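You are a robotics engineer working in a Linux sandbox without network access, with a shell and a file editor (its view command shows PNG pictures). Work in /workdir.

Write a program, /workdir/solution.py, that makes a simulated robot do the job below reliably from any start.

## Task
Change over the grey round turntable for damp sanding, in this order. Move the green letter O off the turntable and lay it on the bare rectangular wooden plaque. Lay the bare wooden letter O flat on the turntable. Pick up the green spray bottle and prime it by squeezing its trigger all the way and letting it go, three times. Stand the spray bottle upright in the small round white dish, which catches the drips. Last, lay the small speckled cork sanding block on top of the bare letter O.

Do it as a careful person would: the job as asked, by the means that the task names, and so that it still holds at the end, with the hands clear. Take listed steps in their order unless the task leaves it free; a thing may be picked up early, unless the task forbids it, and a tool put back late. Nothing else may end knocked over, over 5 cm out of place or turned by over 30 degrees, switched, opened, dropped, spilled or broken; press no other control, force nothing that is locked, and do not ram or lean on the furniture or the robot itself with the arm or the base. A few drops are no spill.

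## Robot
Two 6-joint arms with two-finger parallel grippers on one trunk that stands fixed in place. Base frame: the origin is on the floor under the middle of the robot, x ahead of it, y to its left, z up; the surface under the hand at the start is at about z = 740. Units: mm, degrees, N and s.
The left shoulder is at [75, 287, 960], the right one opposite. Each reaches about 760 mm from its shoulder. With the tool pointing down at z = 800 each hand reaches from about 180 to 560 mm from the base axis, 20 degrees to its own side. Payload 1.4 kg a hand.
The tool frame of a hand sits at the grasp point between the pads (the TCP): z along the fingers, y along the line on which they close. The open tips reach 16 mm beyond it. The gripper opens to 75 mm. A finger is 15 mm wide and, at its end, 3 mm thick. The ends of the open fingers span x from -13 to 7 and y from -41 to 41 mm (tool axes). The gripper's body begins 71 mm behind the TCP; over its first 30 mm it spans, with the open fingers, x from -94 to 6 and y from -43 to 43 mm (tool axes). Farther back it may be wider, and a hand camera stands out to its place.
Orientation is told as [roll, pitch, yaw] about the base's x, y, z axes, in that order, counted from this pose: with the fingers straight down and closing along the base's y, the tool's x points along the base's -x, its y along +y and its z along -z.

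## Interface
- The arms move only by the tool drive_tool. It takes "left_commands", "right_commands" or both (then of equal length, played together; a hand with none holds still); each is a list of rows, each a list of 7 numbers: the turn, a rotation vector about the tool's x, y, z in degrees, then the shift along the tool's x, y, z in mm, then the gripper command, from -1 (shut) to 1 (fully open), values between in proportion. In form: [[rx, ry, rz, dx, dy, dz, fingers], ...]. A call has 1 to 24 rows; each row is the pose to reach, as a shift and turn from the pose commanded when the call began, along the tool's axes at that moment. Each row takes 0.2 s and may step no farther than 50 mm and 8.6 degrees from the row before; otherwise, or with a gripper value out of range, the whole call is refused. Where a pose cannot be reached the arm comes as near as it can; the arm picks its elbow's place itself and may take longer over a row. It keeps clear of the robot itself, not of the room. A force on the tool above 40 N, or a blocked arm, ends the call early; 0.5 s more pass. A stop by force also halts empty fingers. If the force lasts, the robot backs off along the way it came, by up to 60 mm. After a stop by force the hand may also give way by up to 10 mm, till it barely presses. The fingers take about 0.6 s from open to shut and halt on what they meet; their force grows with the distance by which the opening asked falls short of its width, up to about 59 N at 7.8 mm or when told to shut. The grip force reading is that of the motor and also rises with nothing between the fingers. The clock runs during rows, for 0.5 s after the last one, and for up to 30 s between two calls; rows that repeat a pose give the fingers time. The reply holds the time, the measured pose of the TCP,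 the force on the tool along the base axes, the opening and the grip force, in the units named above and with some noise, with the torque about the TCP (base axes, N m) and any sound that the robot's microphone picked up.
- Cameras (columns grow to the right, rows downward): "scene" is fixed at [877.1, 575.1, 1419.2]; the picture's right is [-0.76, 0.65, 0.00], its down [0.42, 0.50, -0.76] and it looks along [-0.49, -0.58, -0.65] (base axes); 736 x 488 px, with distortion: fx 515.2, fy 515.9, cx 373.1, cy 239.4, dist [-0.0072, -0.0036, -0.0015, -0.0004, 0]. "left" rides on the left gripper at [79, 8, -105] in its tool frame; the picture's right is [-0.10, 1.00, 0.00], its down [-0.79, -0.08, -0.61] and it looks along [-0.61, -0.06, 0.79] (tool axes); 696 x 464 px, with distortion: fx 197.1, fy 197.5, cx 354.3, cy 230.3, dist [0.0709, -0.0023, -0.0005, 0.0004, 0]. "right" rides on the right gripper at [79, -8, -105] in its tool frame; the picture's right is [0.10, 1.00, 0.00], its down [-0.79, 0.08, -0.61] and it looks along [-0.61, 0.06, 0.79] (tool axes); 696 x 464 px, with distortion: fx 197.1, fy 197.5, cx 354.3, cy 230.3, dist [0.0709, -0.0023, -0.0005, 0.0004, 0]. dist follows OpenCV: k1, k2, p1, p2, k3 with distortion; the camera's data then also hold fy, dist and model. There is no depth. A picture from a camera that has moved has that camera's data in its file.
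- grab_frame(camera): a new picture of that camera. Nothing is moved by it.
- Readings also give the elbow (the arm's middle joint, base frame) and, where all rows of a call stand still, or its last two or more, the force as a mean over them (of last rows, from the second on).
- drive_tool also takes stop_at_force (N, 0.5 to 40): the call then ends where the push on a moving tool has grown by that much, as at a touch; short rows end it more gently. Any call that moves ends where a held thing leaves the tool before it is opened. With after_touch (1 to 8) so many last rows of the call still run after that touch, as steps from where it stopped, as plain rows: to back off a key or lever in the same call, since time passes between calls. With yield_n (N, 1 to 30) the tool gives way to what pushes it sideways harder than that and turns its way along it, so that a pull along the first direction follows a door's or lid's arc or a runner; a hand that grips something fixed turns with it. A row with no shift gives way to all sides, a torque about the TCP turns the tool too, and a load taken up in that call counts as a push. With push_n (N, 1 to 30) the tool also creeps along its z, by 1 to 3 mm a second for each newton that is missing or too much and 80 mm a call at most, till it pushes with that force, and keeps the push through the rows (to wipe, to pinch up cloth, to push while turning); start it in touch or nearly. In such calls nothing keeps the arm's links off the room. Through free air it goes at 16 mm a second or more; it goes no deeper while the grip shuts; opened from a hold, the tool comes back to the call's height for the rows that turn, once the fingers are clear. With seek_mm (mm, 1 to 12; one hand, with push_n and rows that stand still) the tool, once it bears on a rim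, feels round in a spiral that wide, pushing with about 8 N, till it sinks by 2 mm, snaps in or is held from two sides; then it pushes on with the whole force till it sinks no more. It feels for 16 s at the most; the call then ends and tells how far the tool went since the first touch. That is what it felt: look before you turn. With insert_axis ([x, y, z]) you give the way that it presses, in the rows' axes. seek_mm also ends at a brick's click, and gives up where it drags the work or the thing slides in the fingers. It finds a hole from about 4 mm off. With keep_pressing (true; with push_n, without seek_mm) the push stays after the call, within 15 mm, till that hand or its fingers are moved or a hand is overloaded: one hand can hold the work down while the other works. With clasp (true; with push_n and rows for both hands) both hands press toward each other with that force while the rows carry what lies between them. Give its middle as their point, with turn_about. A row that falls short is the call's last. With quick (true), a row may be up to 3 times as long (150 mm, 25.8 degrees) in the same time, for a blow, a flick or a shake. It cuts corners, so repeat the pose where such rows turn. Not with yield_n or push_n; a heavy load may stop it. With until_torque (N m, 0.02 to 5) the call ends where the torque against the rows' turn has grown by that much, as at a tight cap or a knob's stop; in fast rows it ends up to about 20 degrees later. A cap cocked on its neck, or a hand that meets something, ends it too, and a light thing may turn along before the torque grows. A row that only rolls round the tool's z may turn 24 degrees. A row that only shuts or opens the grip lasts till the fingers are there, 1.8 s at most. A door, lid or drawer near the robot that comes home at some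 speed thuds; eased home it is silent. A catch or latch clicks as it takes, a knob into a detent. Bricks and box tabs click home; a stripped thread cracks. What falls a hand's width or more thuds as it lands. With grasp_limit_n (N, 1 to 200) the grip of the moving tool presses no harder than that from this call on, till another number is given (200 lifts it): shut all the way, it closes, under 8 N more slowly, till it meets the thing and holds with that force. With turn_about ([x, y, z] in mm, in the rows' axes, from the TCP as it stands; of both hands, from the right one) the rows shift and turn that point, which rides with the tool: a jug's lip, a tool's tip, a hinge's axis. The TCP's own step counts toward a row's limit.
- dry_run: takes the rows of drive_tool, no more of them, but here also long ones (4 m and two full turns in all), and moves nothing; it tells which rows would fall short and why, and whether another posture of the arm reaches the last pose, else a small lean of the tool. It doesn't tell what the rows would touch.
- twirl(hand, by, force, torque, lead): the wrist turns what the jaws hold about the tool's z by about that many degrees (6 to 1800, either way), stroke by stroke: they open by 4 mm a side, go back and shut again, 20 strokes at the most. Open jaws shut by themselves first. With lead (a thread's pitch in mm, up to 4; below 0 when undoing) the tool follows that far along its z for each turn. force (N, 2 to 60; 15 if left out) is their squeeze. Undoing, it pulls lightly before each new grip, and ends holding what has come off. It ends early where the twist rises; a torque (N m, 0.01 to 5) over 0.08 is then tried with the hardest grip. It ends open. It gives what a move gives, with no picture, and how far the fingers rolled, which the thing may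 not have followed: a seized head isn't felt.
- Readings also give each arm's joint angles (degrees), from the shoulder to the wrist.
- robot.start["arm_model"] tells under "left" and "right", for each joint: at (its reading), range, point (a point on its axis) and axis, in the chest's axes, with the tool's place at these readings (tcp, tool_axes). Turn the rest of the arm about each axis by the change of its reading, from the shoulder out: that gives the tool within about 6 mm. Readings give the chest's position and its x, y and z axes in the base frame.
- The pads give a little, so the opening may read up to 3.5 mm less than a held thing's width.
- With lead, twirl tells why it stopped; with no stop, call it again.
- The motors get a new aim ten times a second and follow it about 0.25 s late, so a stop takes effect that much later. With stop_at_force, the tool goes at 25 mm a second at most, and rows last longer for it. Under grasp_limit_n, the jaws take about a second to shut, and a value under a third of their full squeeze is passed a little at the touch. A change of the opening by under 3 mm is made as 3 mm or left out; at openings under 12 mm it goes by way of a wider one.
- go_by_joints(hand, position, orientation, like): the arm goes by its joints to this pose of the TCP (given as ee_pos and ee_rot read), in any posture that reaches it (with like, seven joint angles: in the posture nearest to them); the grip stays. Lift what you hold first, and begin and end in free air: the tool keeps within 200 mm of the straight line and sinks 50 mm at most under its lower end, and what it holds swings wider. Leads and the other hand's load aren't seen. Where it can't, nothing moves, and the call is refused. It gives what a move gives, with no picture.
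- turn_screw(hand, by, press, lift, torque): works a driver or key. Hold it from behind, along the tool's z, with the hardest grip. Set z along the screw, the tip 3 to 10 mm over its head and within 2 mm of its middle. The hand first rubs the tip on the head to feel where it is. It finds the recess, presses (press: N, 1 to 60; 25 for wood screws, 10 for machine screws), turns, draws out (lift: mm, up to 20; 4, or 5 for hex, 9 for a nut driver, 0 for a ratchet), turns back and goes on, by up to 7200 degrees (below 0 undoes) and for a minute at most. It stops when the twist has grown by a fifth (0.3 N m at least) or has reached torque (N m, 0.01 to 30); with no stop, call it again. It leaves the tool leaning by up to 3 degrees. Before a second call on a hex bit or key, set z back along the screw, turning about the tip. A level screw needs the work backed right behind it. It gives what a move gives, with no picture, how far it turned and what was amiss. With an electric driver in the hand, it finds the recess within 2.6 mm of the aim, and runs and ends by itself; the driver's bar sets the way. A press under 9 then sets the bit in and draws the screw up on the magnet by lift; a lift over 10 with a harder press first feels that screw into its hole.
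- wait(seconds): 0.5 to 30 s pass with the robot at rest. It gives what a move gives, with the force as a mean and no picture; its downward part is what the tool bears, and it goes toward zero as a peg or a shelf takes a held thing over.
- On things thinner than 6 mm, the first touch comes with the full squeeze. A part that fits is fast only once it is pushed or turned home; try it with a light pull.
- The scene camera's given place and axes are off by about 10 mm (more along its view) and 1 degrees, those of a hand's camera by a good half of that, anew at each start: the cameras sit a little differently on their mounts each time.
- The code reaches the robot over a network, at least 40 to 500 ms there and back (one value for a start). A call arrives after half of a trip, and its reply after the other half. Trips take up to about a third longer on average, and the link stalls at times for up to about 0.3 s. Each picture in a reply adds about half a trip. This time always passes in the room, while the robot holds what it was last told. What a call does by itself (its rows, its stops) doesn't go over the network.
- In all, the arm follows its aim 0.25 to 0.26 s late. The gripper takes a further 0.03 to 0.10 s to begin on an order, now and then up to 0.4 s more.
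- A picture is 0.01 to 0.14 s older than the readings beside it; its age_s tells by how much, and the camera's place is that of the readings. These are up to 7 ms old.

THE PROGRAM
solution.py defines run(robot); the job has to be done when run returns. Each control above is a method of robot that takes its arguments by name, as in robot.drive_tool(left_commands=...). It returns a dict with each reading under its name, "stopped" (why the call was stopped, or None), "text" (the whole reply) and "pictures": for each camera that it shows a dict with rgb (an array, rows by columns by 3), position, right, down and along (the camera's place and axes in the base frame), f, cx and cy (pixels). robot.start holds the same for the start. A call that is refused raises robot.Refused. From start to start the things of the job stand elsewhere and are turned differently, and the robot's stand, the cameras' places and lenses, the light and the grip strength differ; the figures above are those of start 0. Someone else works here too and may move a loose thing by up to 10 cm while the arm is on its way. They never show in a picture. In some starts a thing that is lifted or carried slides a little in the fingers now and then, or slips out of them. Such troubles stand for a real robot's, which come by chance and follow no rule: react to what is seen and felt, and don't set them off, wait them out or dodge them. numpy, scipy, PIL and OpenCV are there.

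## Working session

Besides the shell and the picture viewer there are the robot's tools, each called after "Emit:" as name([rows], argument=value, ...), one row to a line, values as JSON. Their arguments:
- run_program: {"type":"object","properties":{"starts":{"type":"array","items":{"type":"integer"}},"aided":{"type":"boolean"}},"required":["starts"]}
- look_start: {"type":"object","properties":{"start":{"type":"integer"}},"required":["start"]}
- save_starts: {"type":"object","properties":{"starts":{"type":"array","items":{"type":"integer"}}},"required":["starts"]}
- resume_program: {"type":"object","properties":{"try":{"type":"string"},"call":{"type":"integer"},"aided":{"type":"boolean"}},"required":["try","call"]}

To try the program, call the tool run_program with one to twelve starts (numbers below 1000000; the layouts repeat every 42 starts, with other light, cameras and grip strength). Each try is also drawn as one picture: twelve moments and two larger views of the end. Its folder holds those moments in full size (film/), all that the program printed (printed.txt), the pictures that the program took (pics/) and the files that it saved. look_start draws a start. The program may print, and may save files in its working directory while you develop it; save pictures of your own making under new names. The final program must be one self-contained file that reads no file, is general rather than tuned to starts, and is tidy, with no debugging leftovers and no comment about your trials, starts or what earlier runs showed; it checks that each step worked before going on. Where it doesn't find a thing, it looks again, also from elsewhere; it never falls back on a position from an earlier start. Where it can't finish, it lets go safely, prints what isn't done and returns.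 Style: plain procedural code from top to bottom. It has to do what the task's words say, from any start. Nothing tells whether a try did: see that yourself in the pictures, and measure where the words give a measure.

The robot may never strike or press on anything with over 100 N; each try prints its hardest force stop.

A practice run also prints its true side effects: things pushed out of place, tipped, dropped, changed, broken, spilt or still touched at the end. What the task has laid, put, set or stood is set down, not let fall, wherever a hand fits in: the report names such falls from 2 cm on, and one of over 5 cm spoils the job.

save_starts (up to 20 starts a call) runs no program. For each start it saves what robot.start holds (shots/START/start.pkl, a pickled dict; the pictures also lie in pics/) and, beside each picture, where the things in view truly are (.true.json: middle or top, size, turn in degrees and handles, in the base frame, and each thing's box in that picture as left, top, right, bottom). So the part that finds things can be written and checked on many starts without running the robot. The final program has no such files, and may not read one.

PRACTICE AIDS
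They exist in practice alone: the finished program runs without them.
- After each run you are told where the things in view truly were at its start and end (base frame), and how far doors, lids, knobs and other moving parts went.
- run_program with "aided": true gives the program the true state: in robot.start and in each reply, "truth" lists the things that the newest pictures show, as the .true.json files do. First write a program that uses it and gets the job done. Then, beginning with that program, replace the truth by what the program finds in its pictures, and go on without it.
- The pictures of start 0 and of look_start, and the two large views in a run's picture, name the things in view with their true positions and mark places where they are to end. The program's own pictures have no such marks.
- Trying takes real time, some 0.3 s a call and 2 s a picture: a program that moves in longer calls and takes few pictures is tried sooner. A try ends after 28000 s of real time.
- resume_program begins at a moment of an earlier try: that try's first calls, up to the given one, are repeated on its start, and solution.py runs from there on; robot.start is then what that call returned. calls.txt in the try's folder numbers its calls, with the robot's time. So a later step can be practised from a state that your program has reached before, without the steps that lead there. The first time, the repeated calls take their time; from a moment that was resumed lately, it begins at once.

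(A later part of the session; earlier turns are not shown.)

Emit:
run_program(starts=[1032,1033,1034,1035,1037,1038,1039,1040,1041,1042,1043,1044])

```text
start 1032: the program ran to its end; ended at 556 s after 336 calls; force stops 0; side effects: none; picture: runs/037_start1032/film.png
truly, at the start (base frame, mm): ring letter middle [585.0, -169.0, 813.0], turned 136.0 degrees; bare plaque middle [689.0, 9.0, 749.0], turned -55.0 degrees; bare oh letter middle [356.0, -228.0, 755.0], turned 52.0 degrees; banding wheel top top [601.0, -163.0, 798.0], turned -135.0 degrees; water mister middle [422.0, 77.0, 852.0], turned -25.0 degrees; small spray bottle trigger middle [394.0, 90.0, 920.0], turned to -0.0 degrees (shut 0.0, open 20.0); mixing dish middle [588.0, 222.0, 754.0], turned -106.0 degrees; sanding block middle [489.0, -57.0, 755.0], turned -34.0 degrees; stencilled tee letter middle [222.0, -365.0, 755.0], turned -135.0 degrees; banding wheel head middle [601.0, -163.0, 792.0], turned to -0.0 degrees (shut 0.0, open 360.0); banding wheel middle [601.0, -163.0, 762.0], turned -135.0 degrees; mosaic letter middle [135.0, -457.0, 755.0], turned -135.0 degrees
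truly, at the end (base frame, mm): ring letter middle [693.0, 6.0, 773.0], turned 35.0 degrees; bare plaque middle [690.0, 8.0, 749.0], turned -55.0 degrees; bare oh letter middle [605.0, -160.0, 813.0], turned 88.0 degrees; water mister middle [584.0, 229.0, 862.0], turned -59.0 degrees; small spray bottle trigger middle [568.0, 255.0, 930.0], turned to -0.0 degrees (shut 0.0, open 20.0); mixing dish middle [588.0, 222.0, 754.0], turned -105.0 degrees; sanding block middle [610.0, -159.0, 844.0], turned 0.0 degrees; jar lid middle [319.0, -624.0, 819.0], turned 160.0 degrees; sage paint jar middle [319.0, -624.0, 782.0], turned 160.0 degrees; mosaic letter middle [135.0, -457.0, 755.0], turned -135.0 degrees; tub lid middle [81.0, -632.0, 789.0], turned 171.0 degrees; stencilled tee letter middle [222.0, -365.0, 755.0], turned -135.0 degrees; filler tub middle [81.0, -632.0, 765.0], turned 171.0 degrees; black paintbrush middle [263.0, -789.0, 829.0], turned -174.0 degrees; jar lid middle [114.0, -775.0, 805.0], turned -142.0 degrees; grey paintbrush middle [457.0, -532.0, 746.0], turned -57.0 degrees
truly, parts that move: small spray bottle trigger turns from 0 (shut) to 20 (open) degrees: -0 at the start, -0 to 20 on the way, -0 at the end; banding wheel head turns from 0 (shut) to 360 (open) degrees: -0 at the start, -1 to 3.3 on the way, -0.8 at the end
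Trouble: the green O slipped out of the right hand
Trouble: the bare O is not where it was
Trouble: the bottle slipped out of the left hand
The turntable is changed over.

start 1033: the program ran to its end; ended at 470 s after 262 calls; force stops 0; side effects: none; picture: runs/037_start1033/film.png
truly, at the start (base frame, mm): ring letter middle [687.0, -18.0, 813.0], turned -42.0 degrees; bare plaque middle [635.0, 137.0, 749.0], turned 4.0 degrees; bare oh letter middle [587.0, -224.0, 755.0], turned 28.0 degrees; banding wheel top top [690.0, -40.0, 798.0], turned -90.0 degrees; water mister middle [367.0, 63.0, 852.0], turned -174.0 degrees; small spray bottle trigger middle [398.0, 66.0, 920.0], turned to -0.0 degrees (shut 0.0, open 20.0); mixing dish middle [442.0, 345.0, 754.0], turned -60.0 degrees; sanding block middle [511.0, -54.0, 755.0], turned 173.0 degrees; banding wheel head middle [690.0, -40.0, 792.0], turned to -0.0 degrees (shut 0.0, open 360.0); bare aitch letter middle [640.0, 285.0, 755.0], turned -93.0 degrees
truly, at the end (base frame, mm): ring letter middle [634.0, 137.0, 773.0], turned -86.0 degrees; bare plaque middle [635.0, 137.0, 749.0], turned 4.0 degrees; bare oh letter middle [681.0, -37.0, 813.0], turned 94.0 degrees; banding wheel top top [690.0, -40.0, 798.0], turned -91.0 degrees; water mister middle [453.0, 343.0, 861.0], turned 176.0 degrees; small spray bottle trigger middle [485.0, 339.0, 928.0], turned to -0.0 degrees (shut 0.0, open 20.0); mixing dish middle [443.0, 346.0, 754.0], turned -61.0 degrees; sanding block middle [688.0, -32.0, 844.0], turned -160.0 degrees; stencilled serif letter middle [463.0, -743.0, 755.0], turned -90.0 degrees; mosaic letter middle [568.0, -577.0, 755.0], turned -90.0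 degrees
truly, parts that move: small spray bottle trigger turns from 0 (shut) to 20 (open) degrees: -0 at the start, -0 to 20 on the way, -0 at the end; banding wheel head turns from 0 (shut) to 360 (open) degrees: -0 at the start, -0.7 to 0.6 on the way, -0.7 at the end; glue gun trigger turns from 0 (shut) to 22 (open) degrees: -0 at the start, -0 to -0 on the way, -0 at the end; glue gun switch slides from 0 (shut) to 16 (open) mm: 0 at the start, 0 to 0 on the way, 0 at the end
The turntable is changed over.

start 1034: the program ran to its end; ended at 505 s after 274 calls; force stops 0; side effects: none; picture: runs/037_start1034/film.png
truly, at the start (base frame, mm): ring letter middle [503.0, 303.0, 813.0], turned 177.0 degrees; bare plaque middle [579.0, 490.0, 749.0], turned 174.0 degrees; bare oh letter middle [386.0, 91.0, 755.0], turned -12.0 degrees; banding wheel top top [540.0, 310.0, 798.0], turned -90.0 degrees; water mister middle [389.0, 471.0, 852.0], turned 103.0 degrees; small spray bottle trigger middle [396.0, 441.0, 920.0], turned to -0.0 degrees (shut 0.0, open 20.0); mixing dish middle [312.0, 641.0, 754.0], turned -61.0 degrees; sanding block middle [301.0, 360.0, 755.0], turned 81.0 degrees; mosaic letter middle [418.0, -227.0, 755.0], turned -90.0 degrees; tub lid middle [504.0, -389.0, 789.0], turned -144.0 degrees; stencilled serif letter middle [313.0, -393.0, 755.0], turned -90.0 degrees; filler tub middle [504.0, -389.0, 765.0], turned -144.0 degrees; stencilled tee letter middle [415.0, -101.0, 755.0], turned -90.0 degrees; daisy letter middle [438.0, -526.0, 758.0], turned -90.0 degrees; jar lid middle [667.0, -216.0, 819.0], turned -155.0 degrees; jar lid middle [628.0, -467.0, 805.0], turned -97.0 degrees
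truly, at the end (base frame, mm): ring letter middle [581.0, 491.0, 773.0], turned 85.0 degrees; bare plaque middle [580.0, 490.0, 749.0], turned 174.0 degrees; bare oh letter middle [538.0, 310.0, 813.0], turned 61.0 degrees; water mister middle [309.0, 633.0, 861.0], turned 32.0 degrees; small spray bottle trigger middle [286.0, 613.0, 929.0], turned to -0.0 degrees (shut 0.0, open 20.0); mixing dish middle [313.0, 642.0, 754.0], turned -61.0 degrees; sanding block middle [538.0, 311.0, 844.0], turned -27.0 degrees; stencilled serif letter middle [313.0, -393.0, 755.0], turned -90.0 degrees; daisy letter middle [438.0, -526.0, 758.0], turned -90.0 degrees; tub lid middle [504.0, -389.0, 789.0], turned -144.0 degrees; bare aitch letter middle [490.0, 635.0, 755.0], turned -93.0 degrees; filler tub middle [504.0, -389.0, 765.0], turned -144.0 degrees; flowered mug middle [511.0, -695.0, 791.0], turned -154.0 degrees; banding wheel head middle [540.0, 310.0, 792.0], turned to 0.6 degrees (shut 0.0, open 360.0); mosaic letter middle [418.0, -227.0, 755.0], turned -90.0 degrees
truly, parts that move: small spray bottle trigger turns from 0 (shut) to 20 (open) degrees: -0 at the start, -0 to 20 on the way, -0 at the end; banding wheel head turns from 0 (shut) to 360 (open) degrees: -0 at the start, -0 to 2 on the way, 0.6 at the end; glue gun trigger turns from 0 (shut) to 22 (open) degrees: -0 at the start, -0 to -0 on the way, -0 at the end
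The turntable is changed over.

start 1035: the program ran to its end; ended at 391 s after 255 calls; force stops 0; side effects: none; picture: runs/037_start1035/film.png
truly, at the start (base frame, mm): ring letter middle [547.0, -197.0, 813.0], turned -143.0 degrees; bare plaque middle [654.0, -47.0, 749.0], turned 117.0 degrees; bare oh letter middle [304.0, -232.0, 755.0], turned -117.0 degrees; banding wheel top top [566.0, -198.0, 798.0], turned -135.0 degrees; water mister middle [544.0, 85.0, 852.0], turned -72.0 degrees; small spray bottle trigger middle [535.0, 114.0, 920.0], turned to -0.0 degrees (shut 0.0, open 20.0); mixing dish middle [488.0, 235.0, 754.0], turned -47.0 degrees; sanding block middle [264.0, -47.0, 755.0], turned 79.0 degrees; filler crumb middle [194.0, -280.0, 741.0], turned -31.0 degrees; banding wheel head middle [566.0, -198.0, 792.0], turned to -0.0 degrees (shut 0.0, open 360.0); banding wheel middle [566.0, -198.0, 762.0], turned -135.0 degrees; stencilled tee letter middle [187.0, -400.0, 755.0], turned -135.0 degrees; mosaic letter middle [100.0, -492.0, 755.0], turned -135.0 degrees; grey paintbrush middle [421.0, -567.0, 746.0], turned -57.0 degrees
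truly, at the end (base frame, mm): ring letter middle [658.0, -30.0, 773.0], turned -90.0 degrees; bare plaque middle [654.0, -47.0, 749.0], turned 117.0 degrees; bare oh letter middle [566.0, -198.0, 813.0], turned -55.0 degrees; banding wheel top top [566.0, -198.0, 798.0], turned -136.0 degrees; water mister middle [480.0, 241.0, 862.0], turned 17.0 degrees; small spray bottle trigger middle [452.0, 236.0, 930.0], turned to -0.0 degrees (shut 0.0, open 20.0); mixing dish middle [488.0, 235.0, 754.0], turned -48.0 degrees; sanding block middle [566.0, -196.0, 844.0], turned 36.0 degrees; jar lid middle [284.0, -659.0, 819.0], turned 160.0 degrees; stencilled tee letter middle [187.0, -400.0, 755.0], turned -135.0 degrees; sage paint jar middle [284.0, -659.0, 782.0], turned 160.0 degrees; mosaic letter middle [100.0, -492.0, 755.0], turned -135.0 degrees; tub lid middle [46.0, -667.0, 789.0], turned 171.0 degrees; grey paintbrush middle [421.0, -567.0, 746.0], turned -57.0 degrees; crumpled glove middle [387.0, -684.0, 746.0]; filler tub middle [46.0, -667.0, 765.0], turned 171.0 degrees
truly, parts that move: small spray bottle trigger turns from 0 (shut) to 20 (open) degrees: -0 at the start, -0 to 20 on the way, -0 at the end; banding wheel head turns from 0 (shut) to 360 (open) degrees: -0 at the start, -1 to 0.5 on the way, -1 at the end
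The turntable is changed over.

start 1037: the program ran to its end; ended at 654 s after 435 calls; force stops 0; side effects: none; picture: runs/037_start1037/film.png
truly, at the start (base frame, mm): ring letter middle [605.0, -146.0, 813.0], turned 21.0 degrees; bare plaque middle [725.0, -47.0, 749.0], turned -61.0 degrees; bare oh letter middle [280.0, -83.0, 755.0], turned 29.0 degrees; water mister middle [586.0, 71.0, 852.0], turned -37.0 degrees; small spray bottle trigger middle [562.0, 89.0, 920.0], turned to -0.0 degrees (shut 0.0, open 20.0); mixing dish middle [554.0, 258.0, 754.0], turned 109.0 degrees; sanding block middle [422.0, -16.0, 755.0], turned -153.0 degrees; jar lid middle [319.0, -624.0, 819.0], turned 160.0 degrees; stencilled tee letter middle [222.0, -365.0, 755.0], turned -135.0 degrees; mosaic letter middle [135.0, -457.0, 755.0], turned -135.0 degrees; sage paint jar middle [319.0, -624.0, 782.0], turned 160.0 degrees; tub lid middle [81.0, -632.0, 789.0], turned 171.0 degrees; grey paintbrush middle [457.0, -532.0, 746.0], turned -57.0 degrees; filler tub middle [81.0, -632.0, 765.0], turned 171.0 degrees; crumpled glove middle [423.0, -648.0, 746.0]; black paintbrush middle [262.0, -789.0, 829.0], turned -174.0 degrees
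truly, at the end (base frame, mm): ring letter middle [712.0, -18.0, 773.0], turned 40.0 degrees; bare plaque middle [726.0, -47.0, 749.0], turned -61.0 degrees; bare oh letter middle [607.0, -163.0, 813.0], turned -53.0 degrees; water mister middle [540.0, 255.0, 861.0], turned -39.0 degrees; small spray bottle trigger middle [510.0, 269.0, 927.0], turned to -0.0 degrees (shut 0.0, open 20.0); mixing dish middle [555.0, 257.0, 754.0], turned 107.0 degrees; sanding block middle [610.0, -164.0, 844.0], turned -143.0 degrees; jar lid middle [319.0, -624.0, 819.0], turned 160.0 degrees; sage paint jar middle [319.0, -624.0, 782.0], turned 160.0 degrees; mosaic letter middle [135.0, -457.0, 755.0], turned -135.0 degrees; tub lid middle [81.0, -632.0, 789.0], turned 171.0 degrees; stencilled tee letter middle [222.0, -365.0, 755.0], turned -135.0 degrees; filler tub middle [81.0, -632.0, 765.0], turned 171.0 degrees; black paintbrush middle [262.0, -789.0, 829.0], turned -174.0 degrees; grey paintbrush middle [457.0, -532.0, 746.0], turned -57.0 degrees; jar lid middle [113.0, -775.0, 805.0], turned -142.0 degrees
truly, parts that move: small spray bottle trigger turns from 0 (shut) to 20 (open) degrees: -0 at the start, -0 to 20 on the way, -0 at the end; banding wheel head turns from 0 (shut) to 360 (open) degrees: -0 at the start, -0.1 to 9.2 on the way, 9.2 at the end
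Trouble: the bottle did not stay on the dish
Trouble: the bottle did not stay on the dish
The turntable is changed over.

start 1038: the program ran to its end; ended at 422 s after 236 calls; force stops 0; side effects: none; picture: runs/037_start1038/film.png
truly, at the start (base frame, mm): ring letter middle [586.0, -165.0, 813.0], turned 145.0 degrees; bare plaque middle [721.0, 0.0, 749.0], turned -45.0 degrees; bare oh letter middle [315.0, -172.0, 755.0], turned -57.0 degrees; banding wheel top top [601.0, -163.0, 798.0], turned -135.0 degrees; water mister middle [513.0, 114.0, 852.0], turned -60.0 degrees; small spray bottle trigger middle [498.0, 140.0, 920.0], turned to -0.0 degrees (shut 0.0, open 20.0); mixing dish middle [572.0, 251.0, 754.0], turned 154.0 degrees; sanding block middle [443.0, -79.0, 755.0], turned 155.0 degrees; jar lid middle [319.0, -624.0, 819.0], turned 160.0 degrees; stencilled tee letter middle [222.0, -365.0, 755.0], turned -135.0 degrees; mosaic letter middle [135.0, -457.0, 755.0], turned -135.0 degrees; sage paint jar middle [319.0, -624.0, 782.0], turned 160.0 degrees; tub lid middle [81.0, -632.0, 789.0], turned 171.0 degrees; grey paintbrush middle [457.0, -532.0, 746.0], turned -57.0 degrees; filler tub middle [81.0, -632.0, 765.0], turned 171.0 degrees; crumpled glove middle [423.0, -648.0, 746.0]
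truly, at the end (base frame, mm): ring letter middle [706.0, 4.0, 773.0], turned 105.0 degrees; bare plaque middle [723.0, 0.0, 749.0], turned -46.0 degrees; bare oh letter middle [603.0, -163.0, 813.0], turned -78.0 degrees; banding wheel top top [601.0, -163.0, 798.0], turned -135.0 degrees; water mister middle [565.0, 256.0, 861.0], turned -32.0 degrees; small spray bottle trigger middle [538.0, 273.0, 929.0], turned to -0.0 degrees (shut 0.0, open 20.0); mixing dish middle [572.0, 251.0, 754.0], turned 154.0 degrees; sanding block middle [609.0, -163.0, 844.0], turned -170.0 degrees; jar lid middle [319.0, -624.0, 819.0], turned 160.0 degrees; sage paint jar middle [319.0, -624.0, 782.0], turned 160.0 degrees; mosaic letter middle [135.0, -457.0, 755.0], turned -135.0 degrees; tub lid middle [81.0, -632.0, 789.0], turned 171.0 degrees; stencilled tee letter middle [222.0, -365.0, 755.0], turned -135.0 degrees; filler tub middle [81.0, -632.0, 765.0], turned 171.0 degrees; black paintbrush middle [263.0, -789.0, 829.0], turned -174.0 degrees; jar lid middle [114.0, -775.0, 805.0], turned -142.0 degrees
truly, parts that move: small spray bottle trigger turns from 0 (shut) to 20 (open) degrees: -0 at the start, -0 to 20 on the way, -0 at the end; banding wheel head turns from 0 (shut) to 360 (open) degrees: -0 at the start, -1.8 to 0.3 on the way, 0.3 at the end
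The turntable is changed over.

start 1039: the program ran to its end; ended at 798 s after 422 calls; force stops 0; side effects: none; picture: runs/037_start1039/film.png
truly, at the start (base frame, mm): ring letter middle [637.0, -98.0, 813.0], turned -29.0 degrees; bare plaque middle [711.0, 35.0, 749.0], turned -27.0 degrees; bare oh letter middle [308.0, -64.0, 755.0], turned -125.0 degrees; banding wheel top top [636.0, -127.0, 798.0], turned -135.0 degrees; water mister middle [524.0, 112.0, 852.0], turned -45.0 degrees; small spray bottle trigger middle [503.0, 134.0, 920.0], turned to -0.0 degrees (shut 0.0, open 20.0); mixing dish middle [568.0, 231.0, 754.0], turned 5.0 degrees; sanding block middle [375.0, 100.0, 755.0], turned -170.0 degrees; stencilled tee letter middle [257.0, -329.0, 755.0], turned -135.0 degrees; banding wheel head middle [636.0, -127.0, 792.0], turned to -0.0 degrees (shut 0.0, open 360.0); banding wheel middle [636.0, -127.0, 762.0], turned -135.0 degrees; mosaic letter middle [171.0, -421.0, 755.0], turned -135.0 degrees
truly, at the end (base frame, mm): ring letter middle [706.0, 44.0, 773.0], turned 57.0 degrees; bare plaque middle [712.0, 35.0, 749.0], turned -28.0 degrees; bare oh letter middle [641.0, -130.0, 813.0], turned -69.0 degrees; banding wheel top top [636.0, -127.0, 798.0], turned -124.0 degrees; water mister middle [566.0, 241.0, 862.0], turned -61.0 degrees; small spray bottle trigger middle [551.0, 269.0, 929.0], turned to -0.0 degrees (shut 0.0, open 20.0); mixing dish middle [569.0, 231.0, 754.0], turned 5.0 degrees; sanding block middle [650.0, -130.0, 844.0], turned -163.0 degrees; jar lid middle [355.0, -589.0, 819.0], turned 160.0 degrees; tub lid middle [117.0, -596.0, 789.0], turned 171.0 degrees;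 sage paint jar middle [355.0, -589.0, 782.0], turned 160.0 degrees; mosaic letter middle [171.0, -421.0, 755.0], turned -135.0 degrees; filler tub middle [117.0, -596.0, 765.0], turned 171.0 degrees; black paintbrush middle [298.0, -753.0, 829.0], turned -174.0 degrees; stencilled tee letter middle [257.0, -329.0, 755.0], turned -135.0 degrees; jar lid middle [149.0, -739.0, 805.0], turned -142.0 degrees
truly, parts that move: small spray bottle trigger turns from 0 (shut) to 20 (open) degrees: -0 at the start, -0 to 20 on the way, -0 at the end; banding wheel head turns from 0 (shut) to 360 (open) degrees: -0 at the start, -0 to 11 on the way, 11 at the end
Trouble: the bare O is not where it was
The turntable is changed over.

start 1040: the program ran to its end; ended at 464 s after 258 calls; force stops 0; side effects: none; picture: runs/037_start1040/film.png
truly, at the start (base frame, mm): ring letter middle [571.0, 364.0, 813.0], turned 33.0 degrees; bare plaque middle [627.0, 510.0, 749.0], turned -177.0 degrees; bare oh letter middle [493.0, 82.0, 755.0], turned 91.0 degrees; banding wheel top top [590.0, 360.0, 798.0], turned -90.0 degrees; water mister middle [251.0, 450.0, 852.0], turned -129.0 degrees; small spray bottle trigger middle [271.0, 473.0, 920.0], turned to -0.0 degrees (shut 0.0, open 20.0); mixing dish middle [280.0, 601.0, 754.0], turned -76.0 degrees; sanding block middle [262.0, 282.0, 755.0], turned 48.0 degrees; stencilled tee letter middle [465.0, -51.0, 755.0], turned -90.0 degrees; mosaic letter middle [468.0, -177.0, 755.0], turned -90.0 degrees; banding wheel head middle [590.0, 360.0, 792.0], turned to -0.0 degrees (shut 0.0, open 360.0); filler crumb middle [319.0, -298.0, 741.0], turned -90.0 degrees; banding wheel middle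 [590.0, 360.0, 762.0], turned -90.0 degrees; stencilled serif letter middle [363.0, -343.0, 755.0], turned -90.0 degrees
truly, at the end (base frame, mm): ring letter middle [628.0, 532.0, 773.0], turned 83.0 degrees; bare plaque middle [628.0, 510.0, 749.0], turned -177.0 degrees; bare oh letter middle [591.0, 357.0, 813.0], turned 104.0 degrees; water mister middle [291.0, 600.0, 862.0], turned -180.0 degrees; small spray bottle trigger middle [322.0, 599.0, 929.0], turned to -0.0 degrees (shut 0.0, open 20.0); mixing dish middle [282.0, 601.0, 754.0], turned -76.0 degrees; sanding block middle [593.0, 356.0, 844.0], turned 15.0 degrees; stencilled serif letter middle [363.0, -343.0, 755.0], turned -90.0 degrees; daisy letter middle [488.0, -476.0, 758.0], turned -90.0 degrees; flowered mug middle [561.0, -645.0, 791.0], turned -154.0 degrees; patterned dish middle [302.0, -814.0, 750.0], turned 166.0 degrees; tub lid middle [554.0, -340.0, 789.0], turned -144.0 degrees
truly, parts that move: small spray bottle trigger turns from 0 (shut) to 20 (open) degrees: -0 at the start, -0 to 20 on the way, -0 at the end; banding wheel head turns from 0 (shut) to 360 (open) degrees: -0 at the start, -0.3 to 2.3 on the way, -0.3 at the end
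The turntable is changed over.

start 1041: the program ran to its end; ended at 475 s after 273 calls; force stops 0; side effects: none; picture: runs/037_start1041/film.png
truly, at the start (base frame, mm): ring letter middle [538.0, 332.0, 813.0], turned 43.0 degrees; bare plaque middle [510.0, 501.0, 749.0], turned -7.0 degrees; bare oh letter middle [368.0, 83.0, 755.0], turned 11.0 degrees; banding wheel top top [540.0, 310.0, 798.0], turned -90.0 degrees; water mister middle [202.0, 466.0, 852.0], turned 1.0 degrees; small spray bottle trigger middle [171.0, 465.0, 920.0], turned to -0.0 degrees (shut 0.0, open 20.0); mixing dish middle [286.0, 662.0, 754.0], turned 137.0 degrees; sanding block middle [328.0, 283.0, 755.0], turned -162.0 degrees; mosaic letter middle [418.0, -227.0, 755.0], turned -90.0 degrees; tub lid middle [504.0, -389.0, 789.0], turned -144.0 degrees; stencilled serif letter middle [313.0, -393.0, 755.0], turned -90.0 degrees; filler tub middle [504.0, -389.0, 765.0], turned -144.0 degrees; filler crumb middle [269.0, -348.0, 741.0], turned -90.0 degrees; stencilled tee letter middle [415.0, -101.0, 755.0], turned -90.0 degrees; daisy letter middle [438.0, -526.0, 758.0], turned -90.0 degrees; jar lid middle [667.0, -216.0, 819.0], turned -155.0 degrees
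truly, at the end (base frame, mm): ring letter middle [510.0, 502.0, 773.0], turned 85.0 degrees; bare plaque middle [510.0, 501.0, 749.0], turned -6.0 degrees; bare oh letter middle [538.0, 312.0, 813.0], turned 66.0 degrees; water mister middle [280.0, 656.0, 862.0], turned 32.0 degrees; small spray bottle trigger middle [255.0, 639.0, 930.0], turned to -0.0 degrees (shut 0.0, open 20.0); mixing dish middle [286.0, 662.0, 754.0], turned 137.0 degrees; sanding block middle [538.0, 313.0, 844.0], turned 156.0 degrees; stencilled serif letter middle [313.0, -393.0, 755.0], turned -90.0 degrees; daisy letter middle [438.0, -526.0, 758.0], turned -90.0 degrees; tub lid middle [504.0, -389.0, 789.0], turned -144.0 degrees; bare aitch letter middle [490.0, 635.0, 755.0], turned -93.0 degrees; filler tub middle [504.0, -389.0, 765.0], turned -144.0 degrees; flowered mug middle [511.0, -695.0, 791.0], turned -154.0 degrees; mosaic letter middle [418.0, -227.0, 755.0], turned -90.0 degrees; banding wheel head middle [540.0, 310.0, 792.0], turned to -0.3 degrees (shut 0.0, open 360.0)
truly, parts that move: small spray bottle trigger turns from 0 (shut) to 20 (open) degrees: -0 at the start, -0 to 20 on the way, -0 at the end; banding wheel head turns from 0 (shut) to 360 (open) degrees: -0 at the start, -0.3 to -0 on the way, -0.3 at the end
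The turntable is changed over.

start 1042: the program ran to its end; ended at 729 s after 454 calls; force stops 0; side effects: none; picture: runs/037_start1042/film.png
truly, at the start (base frame, mm): ring letter middle [615.0, -147.0, 813.0], turned -172.0 degrees; bare plaque middle [728.0, -44.0, 749.0], turned -63.0 degrees; bare oh letter middle [397.0, -115.0, 755.0], turned 167.0 degrees; banding wheel top top [601.0, -163.0, 798.0], turned -135.0 degrees; water mister middle [470.0, 178.0, 852.0], turned -33.0 degrees; small spray bottle trigger middle [444.0, 194.0, 920.0], turned to -0.0 degrees (shut 0.0, open 20.0); mixing dish middle [610.0, 245.0, 754.0], turned -46.0 degrees; sanding block middle [293.0, 12.0, 755.0], turned -128.0 degrees; jar lid middle [319.0, -624.0, 819.0], turned 160.0 degrees; stencilled tee letter middle [222.0, -365.0, 755.0], turned -135.0 degrees; mosaic letter middle [135.0, -457.0, 755.0], turned -135.0 degrees; sage paint jar middle [319.0, -624.0, 782.0], turned 160.0 degrees; grey paintbrush middle [457.0, -532.0, 746.0], turned -57.0 degrees; crumpled glove middle [423.0, -648.0, 746.0]; black paintbrush middle [263.0, -789.0, 829.0], turned -174.0 degrees; crumpled glove middle [428.0, -718.0, 745.0]
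truly, at the end (base frame, mm): ring letter middle [734.0, -29.0, 773.0], turned -109.0 degrees; bare plaque middle [736.0, -43.0, 749.0], turned -67.0 degrees; bare oh letter middle [600.0, -161.0, 813.0], turned 148.0 degrees; water mister middle [603.0, 247.0, 861.0], turned -3.0 degrees; small spray bottle trigger middle [572.0, 249.0, 929.0], turned to -0.0 degrees (shut 0.0, open 20.0); mixing dish middle [612.0, 245.0, 754.0], turned -46.0 degrees; sanding block middle [602.0, -158.0, 844.0], turned -119.0 degrees; jar lid middle [319.0, -624.0, 819.0], turned 160.0 degrees; sage paint jar middle [319.0, -624.0, 782.0], turned 160.0 degrees; mosaic letter middle [135.0, -457.0, 755.0], turned -135.0 degrees; tub lid middle [81.0, -632.0, 789.0], turned 171.0 degrees; stencilled tee letter middle [222.0, -365.0, 755.0], turned -135.0 degrees; filler tub middle [81.0, -632.0, 765.0], turned 171.0 degrees; black paintbrush middle [263.0, -789.0, 829.0], turned -174.0 degrees; jar lid middle [114.0, -775.0, 805.0], turned -142.0 degrees; grey paintbrush middle [457.0, -532.0, 746.0], turned -57.0 degrees
truly, parts that move: small spray bottle trigger turns from 0 (shut) to 20 (open) degrees: -0 at the start, -0 to 20 on the way, -0 at the end; banding wheel head turns from 0 (shut) to 360 (open) degrees: 0 at the start, -14 to 1.8 on the way, -7.3 at the end; glue gun trigger turns from 0 (shut) to 22 (open) degrees: -0 at the start, -0 to -0 on the way, -0 at the end
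Trouble: the green O has to be held in another way
The turntable is changed over.

start 1043: the program ran to its end; ended at 437 s after 234 calls; force stops 0; side effects: none; picture: runs/037_start1043/film.png
truly, at the start (base frame, mm): ring letter middle [617.0, 11.0, 813.0], turned 93.0 degrees; bare plaque middle [602.0, 169.0, 749.0], turned 5.0 degrees; bare oh letter middle [578.0, -240.0, 755.0], turned 29.0 degrees; banding wheel top top [640.0, 10.0, 798.0], turned -90.0 degrees; water mister middle [295.0, 70.0, 852.0], turned -24.0 degrees; small spray bottle trigger middle [267.0, 83.0, 920.0], turned to -0.0 degrees (shut 0.0, open 20.0); mixing dish middle [404.0, 292.0, 754.0], turned 18.0 degrees; sanding block middle [320.0, -106.0, 755.0], turned 117.0 degrees; banding wheel head middle [640.0, 10.0, 792.0], turned to -0.0 degrees (shut 0.0, open 360.0); banding wheel middle [640.0, 10.0, 762.0], turned -90.0 degrees; bare aitch letter middle [590.0, 335.0, 755.0], turned -93.0 degrees; stencilled tee letter middle [515.0, -401.0, 755.0], turned -90.0 degrees
truly, at the end (base frame, mm): ring letter middle [603.0, 181.0, 773.0], turned 95.0 degrees; bare plaque middle [602.0, 169.0, 749.0], turned 5.0 degrees; bare oh letter middle [645.0, 12.0, 813.0], turned 99.0 degrees; banding wheel top top [640.0, 10.0, 798.0], turned -93.0 degrees; water mister middle [396.0, 291.0, 861.0], turned 1.0 degrees; small spray bottle trigger middle [365.0, 291.0, 929.0], turned to -0.0 degrees (shut 0.0, open 20.0); mixing dish middle [405.0, 292.0, 754.0], turned 18.0 degrees; sanding block middle [652.0, 12.0, 844.0], turned 159.0 degrees; stencilled serif letter middle [413.0, -693.0, 755.0], turned -90.0 degrees; mosaic letter middle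 [518.0, -527.0, 755.0], turned -90.0 degrees; stencilled tee letter middle [515.0, -401.0, 755.0], turned -90.0 degrees; bare ell letter middle [590.0, 478.0, 755.0], turned -90.0 degrees
truly, parts that move: small spray bottle trigger turns from 0 (shut) to 20 (open) degrees: -0 at the start, -0 to 20 on the way, -0 at the end; banding wheel head turns from 0 (shut) to 360 (open) degrees: -0 at the start, -3 to 2.4 on the way, -3 at the end
The turntable is changed over.

start 1044: the program ran to its end; ended at 501 s after 343 calls; force stops 0; side effects: none; picture: runs/037_start1044/film.png
truly, at the start (base frame, mm): ring letter middle [299.0, -587.0, 813.0], turned -38.0 degrees; bare plaque middle [510.0, -560.0, 749.0], turned -90.0 degrees; bare oh letter middle [98.0, -514.0, 755.0], turned 173.0 degrees; banding wheel top top [310.0, -590.0, 798.0], turned 180.0 degrees; water mister middle [390.0, -383.0, 852.0], turned 128.0 degrees; small spray bottle trigger middle [409.0, -407.0, 920.0], turned to -0.0 degrees (shut 0.0, open 20.0); mixing dish middle [603.0, -374.0, 754.0], turned -4.0 degrees; sanding block middle [268.0, -229.0, 755.0], turned -153.0 degrees; banding wheel head middle [310.0, -590.0, 792.0], turned to -0.0 degrees (shut 0.0, open 360.0); banding wheel middle [310.0, -590.0, 762.0], turned -180.0 degrees
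truly, at the end (base frame, mm): ring letter middle [510.0, -559.0, 773.0], turned 1.0 degrees; bare plaque middle [510.0, -560.0, 749.0], turned -90.0 degrees; bare oh letter middle [316.0, -589.0, 813.0], turned 147.0 degrees; banding wheel top top [310.0, -590.0, 798.0], turned -176.0 degrees; water mister middle [611.0, -373.0, 862.0], turned -177.0 degrees; small spray bottle trigger middle [640.0, -372.0, 930.0], turned to -0.0 degrees (shut 0.0, open 20.0); mixing dish middle [604.0, -374.0, 754.0], turned -5.0 degrees; sanding block middle [316.0, -590.0, 844.0], turned -128.0 degrees; banding wheel head middle [310.0, -590.0, 792.0], turned to 3.9 degrees (shut 0.0, open 360.0); banding wheel middle [310.0, -590.0, 762.0], turned 180.0 degrees
truly, parts that move: small spray bottle trigger turns from 0 (shut) to 20 (open) degrees: -0 at the start, -0 to 20 on the way, -0 at the end; banding wheel head turns from 0 (shut) to 360 (open) degrees: -0 at the start, -0 to 4.6 on the way, 3.9 at the end
Trouble: the bottle did not stay on the dish
Trouble: the bottle did not stay on the dish
The turntable is changed over.
```

View /workdir/runs/037_start1037/film.png

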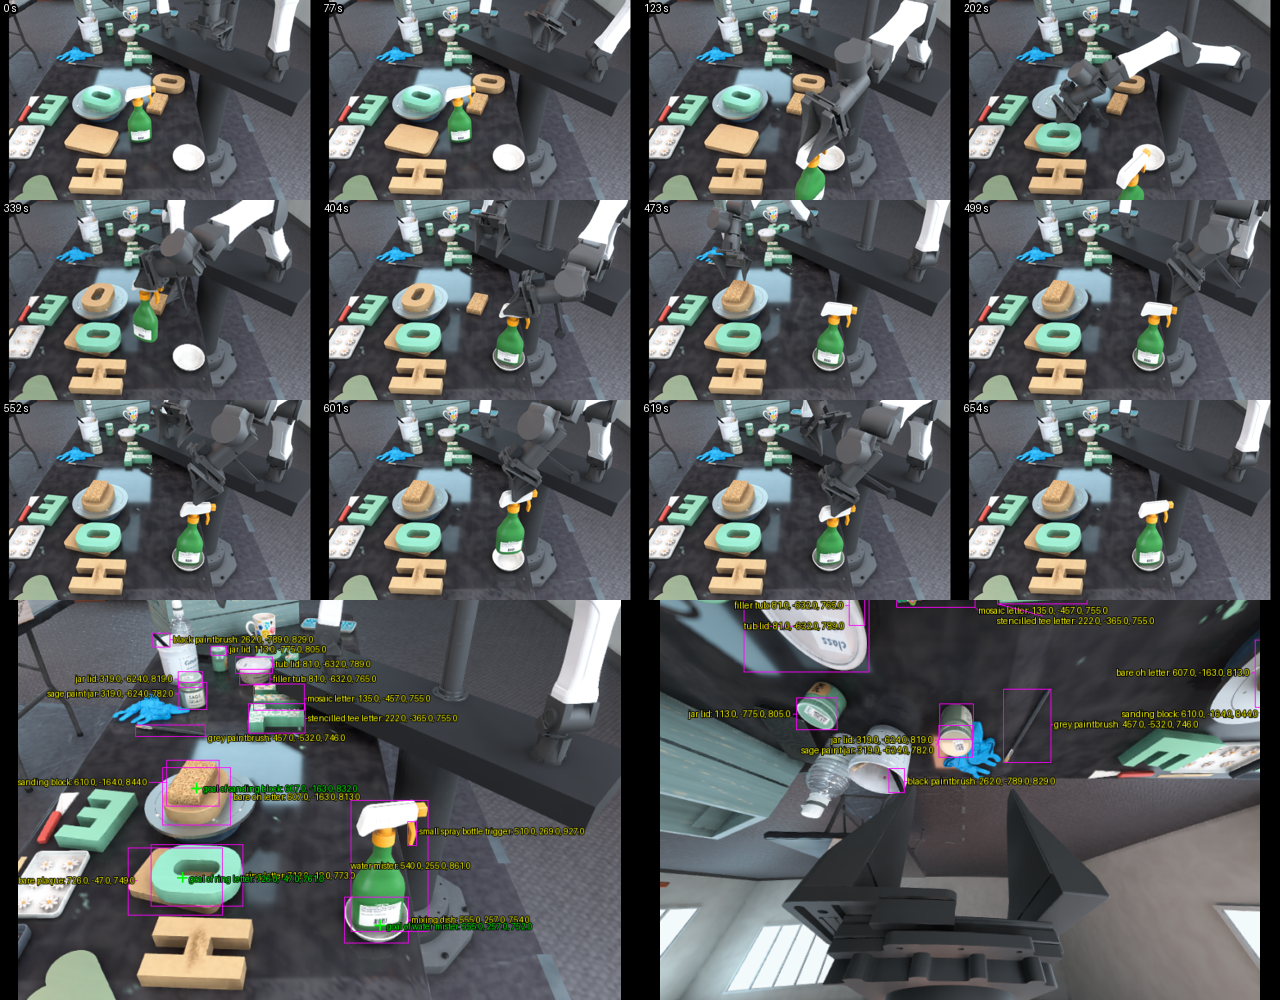

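View /workdir/runs/037_start1044/film.png

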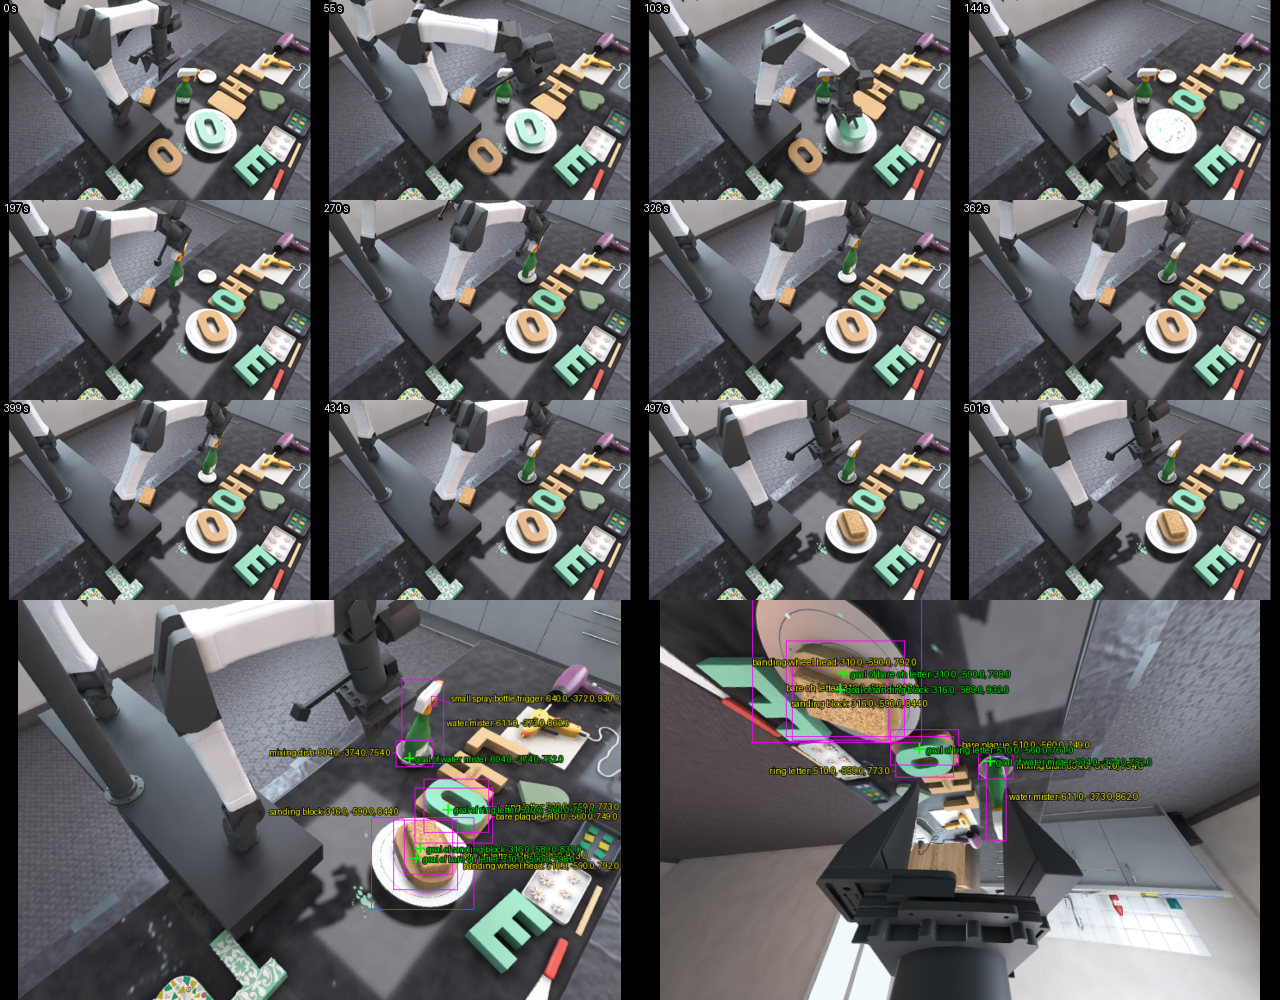

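```bash
cd /workdir; ls runs/037_start1037/pics | tail -50 | tr '\n' ' '; ls runs/037_start1037/film; cat dev/wrap.py
```

```text
376_scene.json 376_scene.png 378_scene.json 378_scene.png 384_scene.json 384_scene.png 386_right.json 386_right.png 389_scene.json 389_scene.png 391_right.json 391_right.png 396_right.json 396_right.png 401_left.json 401_left.png 403_scene.json 403_scene.png 410_scene.json 410_scene.png 412_scene.json 412_scene.png 414_scene.json 414_scene.png 419_left.json 419_left.png 422_left.json 422_left.png 427_scene.json 427_scene.png 431_scene.json 431_scene.png 433_scene.json 433_scene.png 439_scene.json 439_scene.png 441_right.json 441_right.png 444_scene.json 444_scene.png 446_right.json 446_right.png 451_right.json 451_right.png 456_left.json 456_left.png 458_scene.json 458_scene.png 460_scene.json 460_scene.png 00_0s.png
01_77s.png
02_123s.png
03_202s.png
04_339s.png
05_404s.png
06_473s.png
07_499s.png
08_552s.png
09_601s.png
10_619s.png
11_654s.png


# ================= development wrapper
import sys, pickle, time, copy, traceback
_N={'green O':'ring letter','bare O':'bare oh letter','plaque':'bare plaque','block':'sanding block','dish':'mixing dish','turntable':'banding wheel top','bottle':'water mister'}
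_LOG=[]; _SNAP=[]; _T={'truth':None,'time':0,'calls':0,'pic':None}
np.set_printoptions(precision=1,suppress=True,linewidth=220)
def _log(*a): _LOG.append('%3d %5.1f '%(_T['calls'],_T['time'])+' '.join(str(x) for x in a))
_SLIPS=[]
def _slip(robot,f,k,kw):
    w=_T.get('world')
    if not _SLIPS or not w or k!='drive_tool': return
    h='left' if 'left_commands' in kw else 'right'; n=held(w,h); rows=kw[h+'_commands']
    fr=sys._getframe(); names=[]
    while fr: names.append(fr.f_code.co_name); fr=fr.f_back
    if 'rng' not in _T:
        _T['rng']=np.random.default_rng(int(abs(sum(robot.start['left_ee_pos']))*10)); _T['when']={x:_T['rng'].choice(['lift','travel']) for x in _SLIPS}
    if n in _SLIPS and _T['when'][n] in names and len(rows)>5:
        _SLIPS.remove(n); m=int(_T['rng'].integers(len(rows)//3,len(rows)))
        f(**{h+'_commands':rows[:m]}); f(**{h+'_commands':[[0]*6+[min(1,w['width'][h]/37.5-1+0.25)]]*2}); r=f(**{h+'_commands':[[0]*6+[-1]]*2}); _T['calls']+=2
        _log('!! FORCED DROP',n,_T['when'][n],m,len(rows))
        return {**r,'stopped':'the held thing left the tool'}
class _Robot:
    def __init__(s,r): s.r=r; s.start=r.start; s.Refused=r.Refused; _T['truth']=r.start.get('truth')
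    def __getattr__(s,k):
        f=getattr(s.r,k)
        def g(**kw):
            _T['calls']+=1
            r=_slip(s.r,f,k,kw) or f(**kw); _T['time']=r.get('time_s',_T['time'])
            if k=='grab_frame': _T['truth']=r.get('truth'); _T['pic']=r['pictures'][kw['camera']]
            elif k=='drive_tool' or r['stopped']:
                h='left' if 'left_commands' in kw or kw.get('hand')=='left' else 'right'
                snd=r['text'][r['text'].find('sound'):][:80].replace('\n',' ') if 'sound' in r['text'] else ''
                _log('     ',k[:5],h[0],len(kw.get(h+'_commands',[])),np.array(r[h+'_ee_pos']),'w',r[h+'_width'],'f',r[h+'_finger_force'],np.array(r[h+'_contact_force']),(r['stopped'] or '')[:70],snd)
            return r
        return g
def _errs(world):
    if not _T['truth']: return ''
    out=''
    things=_T['truth']['things'] if isinstance(_T['truth'],dict) else _T['truth']
    d={t['name']:t for t in things}; E={}
    for k,n in _N.items():
        if n in d and k in world['belief']['place']:
            t=d[n]; c=np.array(t.get('centre',t.get('top')))
            m={'bottle':[-8.7,0,112.5],'turntable':[0,0,58],'dish':[0,0,14],'plaque':[0,0,9]}.get(k,[0,0,15.3])
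            T=thing_pose(world,k); E[k]=(apply(T,np.array([m],float))[0]-c,t,T)
    if not E: return ''
    common=np.median([e[0] for e in E.values()],0); out='(%.0f,%.0f,%.0f)'%tuple(common)
    for k,(e,t,T) in E.items():
        e=e-common
        if norm(e)>3 or world['belief']['holder'][k] or t.get('tilt',0)>2: out+=' %s(%.0f,%.0f,%.0f%s)'%(k[:3],*e,' t%s/%.0f'%(t.get('tilt'),np.degrees(np.arccos(min(1,T[2,2])))) if world['belief']['holder'][k] or t.get('tilt') else '')
    if 'small spray bottle trigger' in d and d['small spray bottle trigger']['now']>0.5: out+=' trig %s'%d['small spray bottle trigger']['now']
    if 'banding wheel head' in d and abs(d['banding wheel head']['now']-_T.get('wheel',0))>1.5: _T['wheel']=d['banding wheel head']['now']; out+=' WHEEL %s'%_T['wheel']
    return out
_prepare=prepare
def prepare(world,camera,picture):
    v=_prepare(world,camera,picture); v['raw']={**picture,'rgb':cv2.imencode('.jpg',picture['rgb'],[1,98,cv2.IMWRITE_JPEG_SAMPLING_FACTOR,cv2.IMWRITE_JPEG_SAMPLING_FACTOR_444])[1]}; v['truth']=_T['truth']; return v
_study=study
def study(world,view,wanted=(),jury=()):
    anywhere=bool(jury)
    snap=copy.deepcopy({k:v for k,v in world.items() if k not in('robot','views','clutter gap','outside','off table','dice')})
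    snap['angles'],snap['width']=view['angles'],view['width']
    t=time.process_time(); seen=_study(world,view,wanted,jury)
    _SNAP.append({'world':snap,'camera':view['camera'],'wanted':list(wanted),'anywhere':anywhere,'truth':view['truth'],'pic':view['raw'],'after':world['belief'],'call':_T['calls']})
    new=[n[:3] for n in THINGS if n in snap['belief']['place'] and np.max(apart(snap['belief']['place'][n],world['belief']['place'][n])[0])>12]
    _log('look#%d'%(len(_SNAP)-1),view['camera'],' '.join(n[:3]+('?' if n not in seen else '') for n in wanted),'|',' '.join(n[:3] for n in seen),'|','JUMP %s'%new if new else '',_errs(world),'%.1fs'%(time.process_time()-t))
    return seen
def _trace(name,show=lambda a,r:''):
    f=globals()[name]
    def g(*a,**k):
        t=time.process_time()
        try: r=f(*a,**k)
        except Exception as e: _log('!!',name,repr(e)[:150]); raise
        _log('<',name,[x for x in a[1:] if isinstance(x,str)],show(a,r),'%.1fs'%(time.process_time()-t)); return r
    globals()[name]=g
def _d(T):
    z=T[:3,2]; return '%s h%.0f t%.0f'%(T[:3,3],np.degrees(np.arctan2(z[1],z[0])),np.degrees(np.arccos(np.clip(-z[2],-1,1))))
_trace('plan',lambda a,r:'cost %.1f %s %s spot %s'%(r[0],r[1],r[2] is not None and _d(thing_pose(a[0],a[1])@r[2]),r[3] is not None and r[3][:3,3]))
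_trace('home_in',lambda a,r:'miss %s %.1fdeg'%(tool_pose(a[0],a[1])[:3,3]-a[2]()[:3,3]-a[3],apart(a[2](),tool_pose(a[0],a[1]))[1]))
_trace('glide',lambda a,r:'miss %s %.1fdeg'%(tool_pose(a[0],a[1])[:3,3]-a[2][:3,3],apart(a[2],tool_pose(a[0],a[1]))[1]))
_trace('travel',lambda a,r:_d(a[2])+' miss %s'%(tool_pose(a[0],a[1])[:3,3]-a[2][:3,3]))
_trace('route',lambda a,r:'n %d gap %.0f'%(len(r),path_cost(a[0],a[1],forward(a[1],r)[0])[1].min()))
_trace('calibrate',lambda a,r:'%s %s'%(a[0]['belief']['error'][SLOT[a[1]]][9:],np.array([q for q,_ in fit(a[0]['belief'],r,FINGERS,False)[1].values()])*10))
for _n in ('pick','set_down','lift','locate','squeeze_trigger','get_clear'): _trace(_n,lambda a,r:r if r is not None else '')
_JOINTS=[]
_follow=follow
def follow(world,hand,corners):
    q0=world['angles'][hand]; _follow(world,hand,corners); n=held(world,hand)
    _JOINTS.append((_T['calls'],hand,q0,world['angles'][hand],backward(hand,world['aim'][hand])[0],n,world['belief']['place'].get(n),sys._getframe(1).f_code.co_name))
_trace('watch_bottle')
_first_world=first_world
def first_world(robot):
    _T['world']=_first_world(robot); return _T['world']
_run=run
def run(robot):
    try: _run(_Robot(robot))
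    except Exception: print(traceback.format_exc()[-1500:])
    open('log.txt','w').write('\n'.join(_LOG)+'\n')
    w=_T['world']; pickle.dump({'snaps':_SNAP,'joints':_JOINTS,'maps':{k:w[k] for k in('clutter gap','outside','off table')}},open('snaps.pkl','wb'))
```

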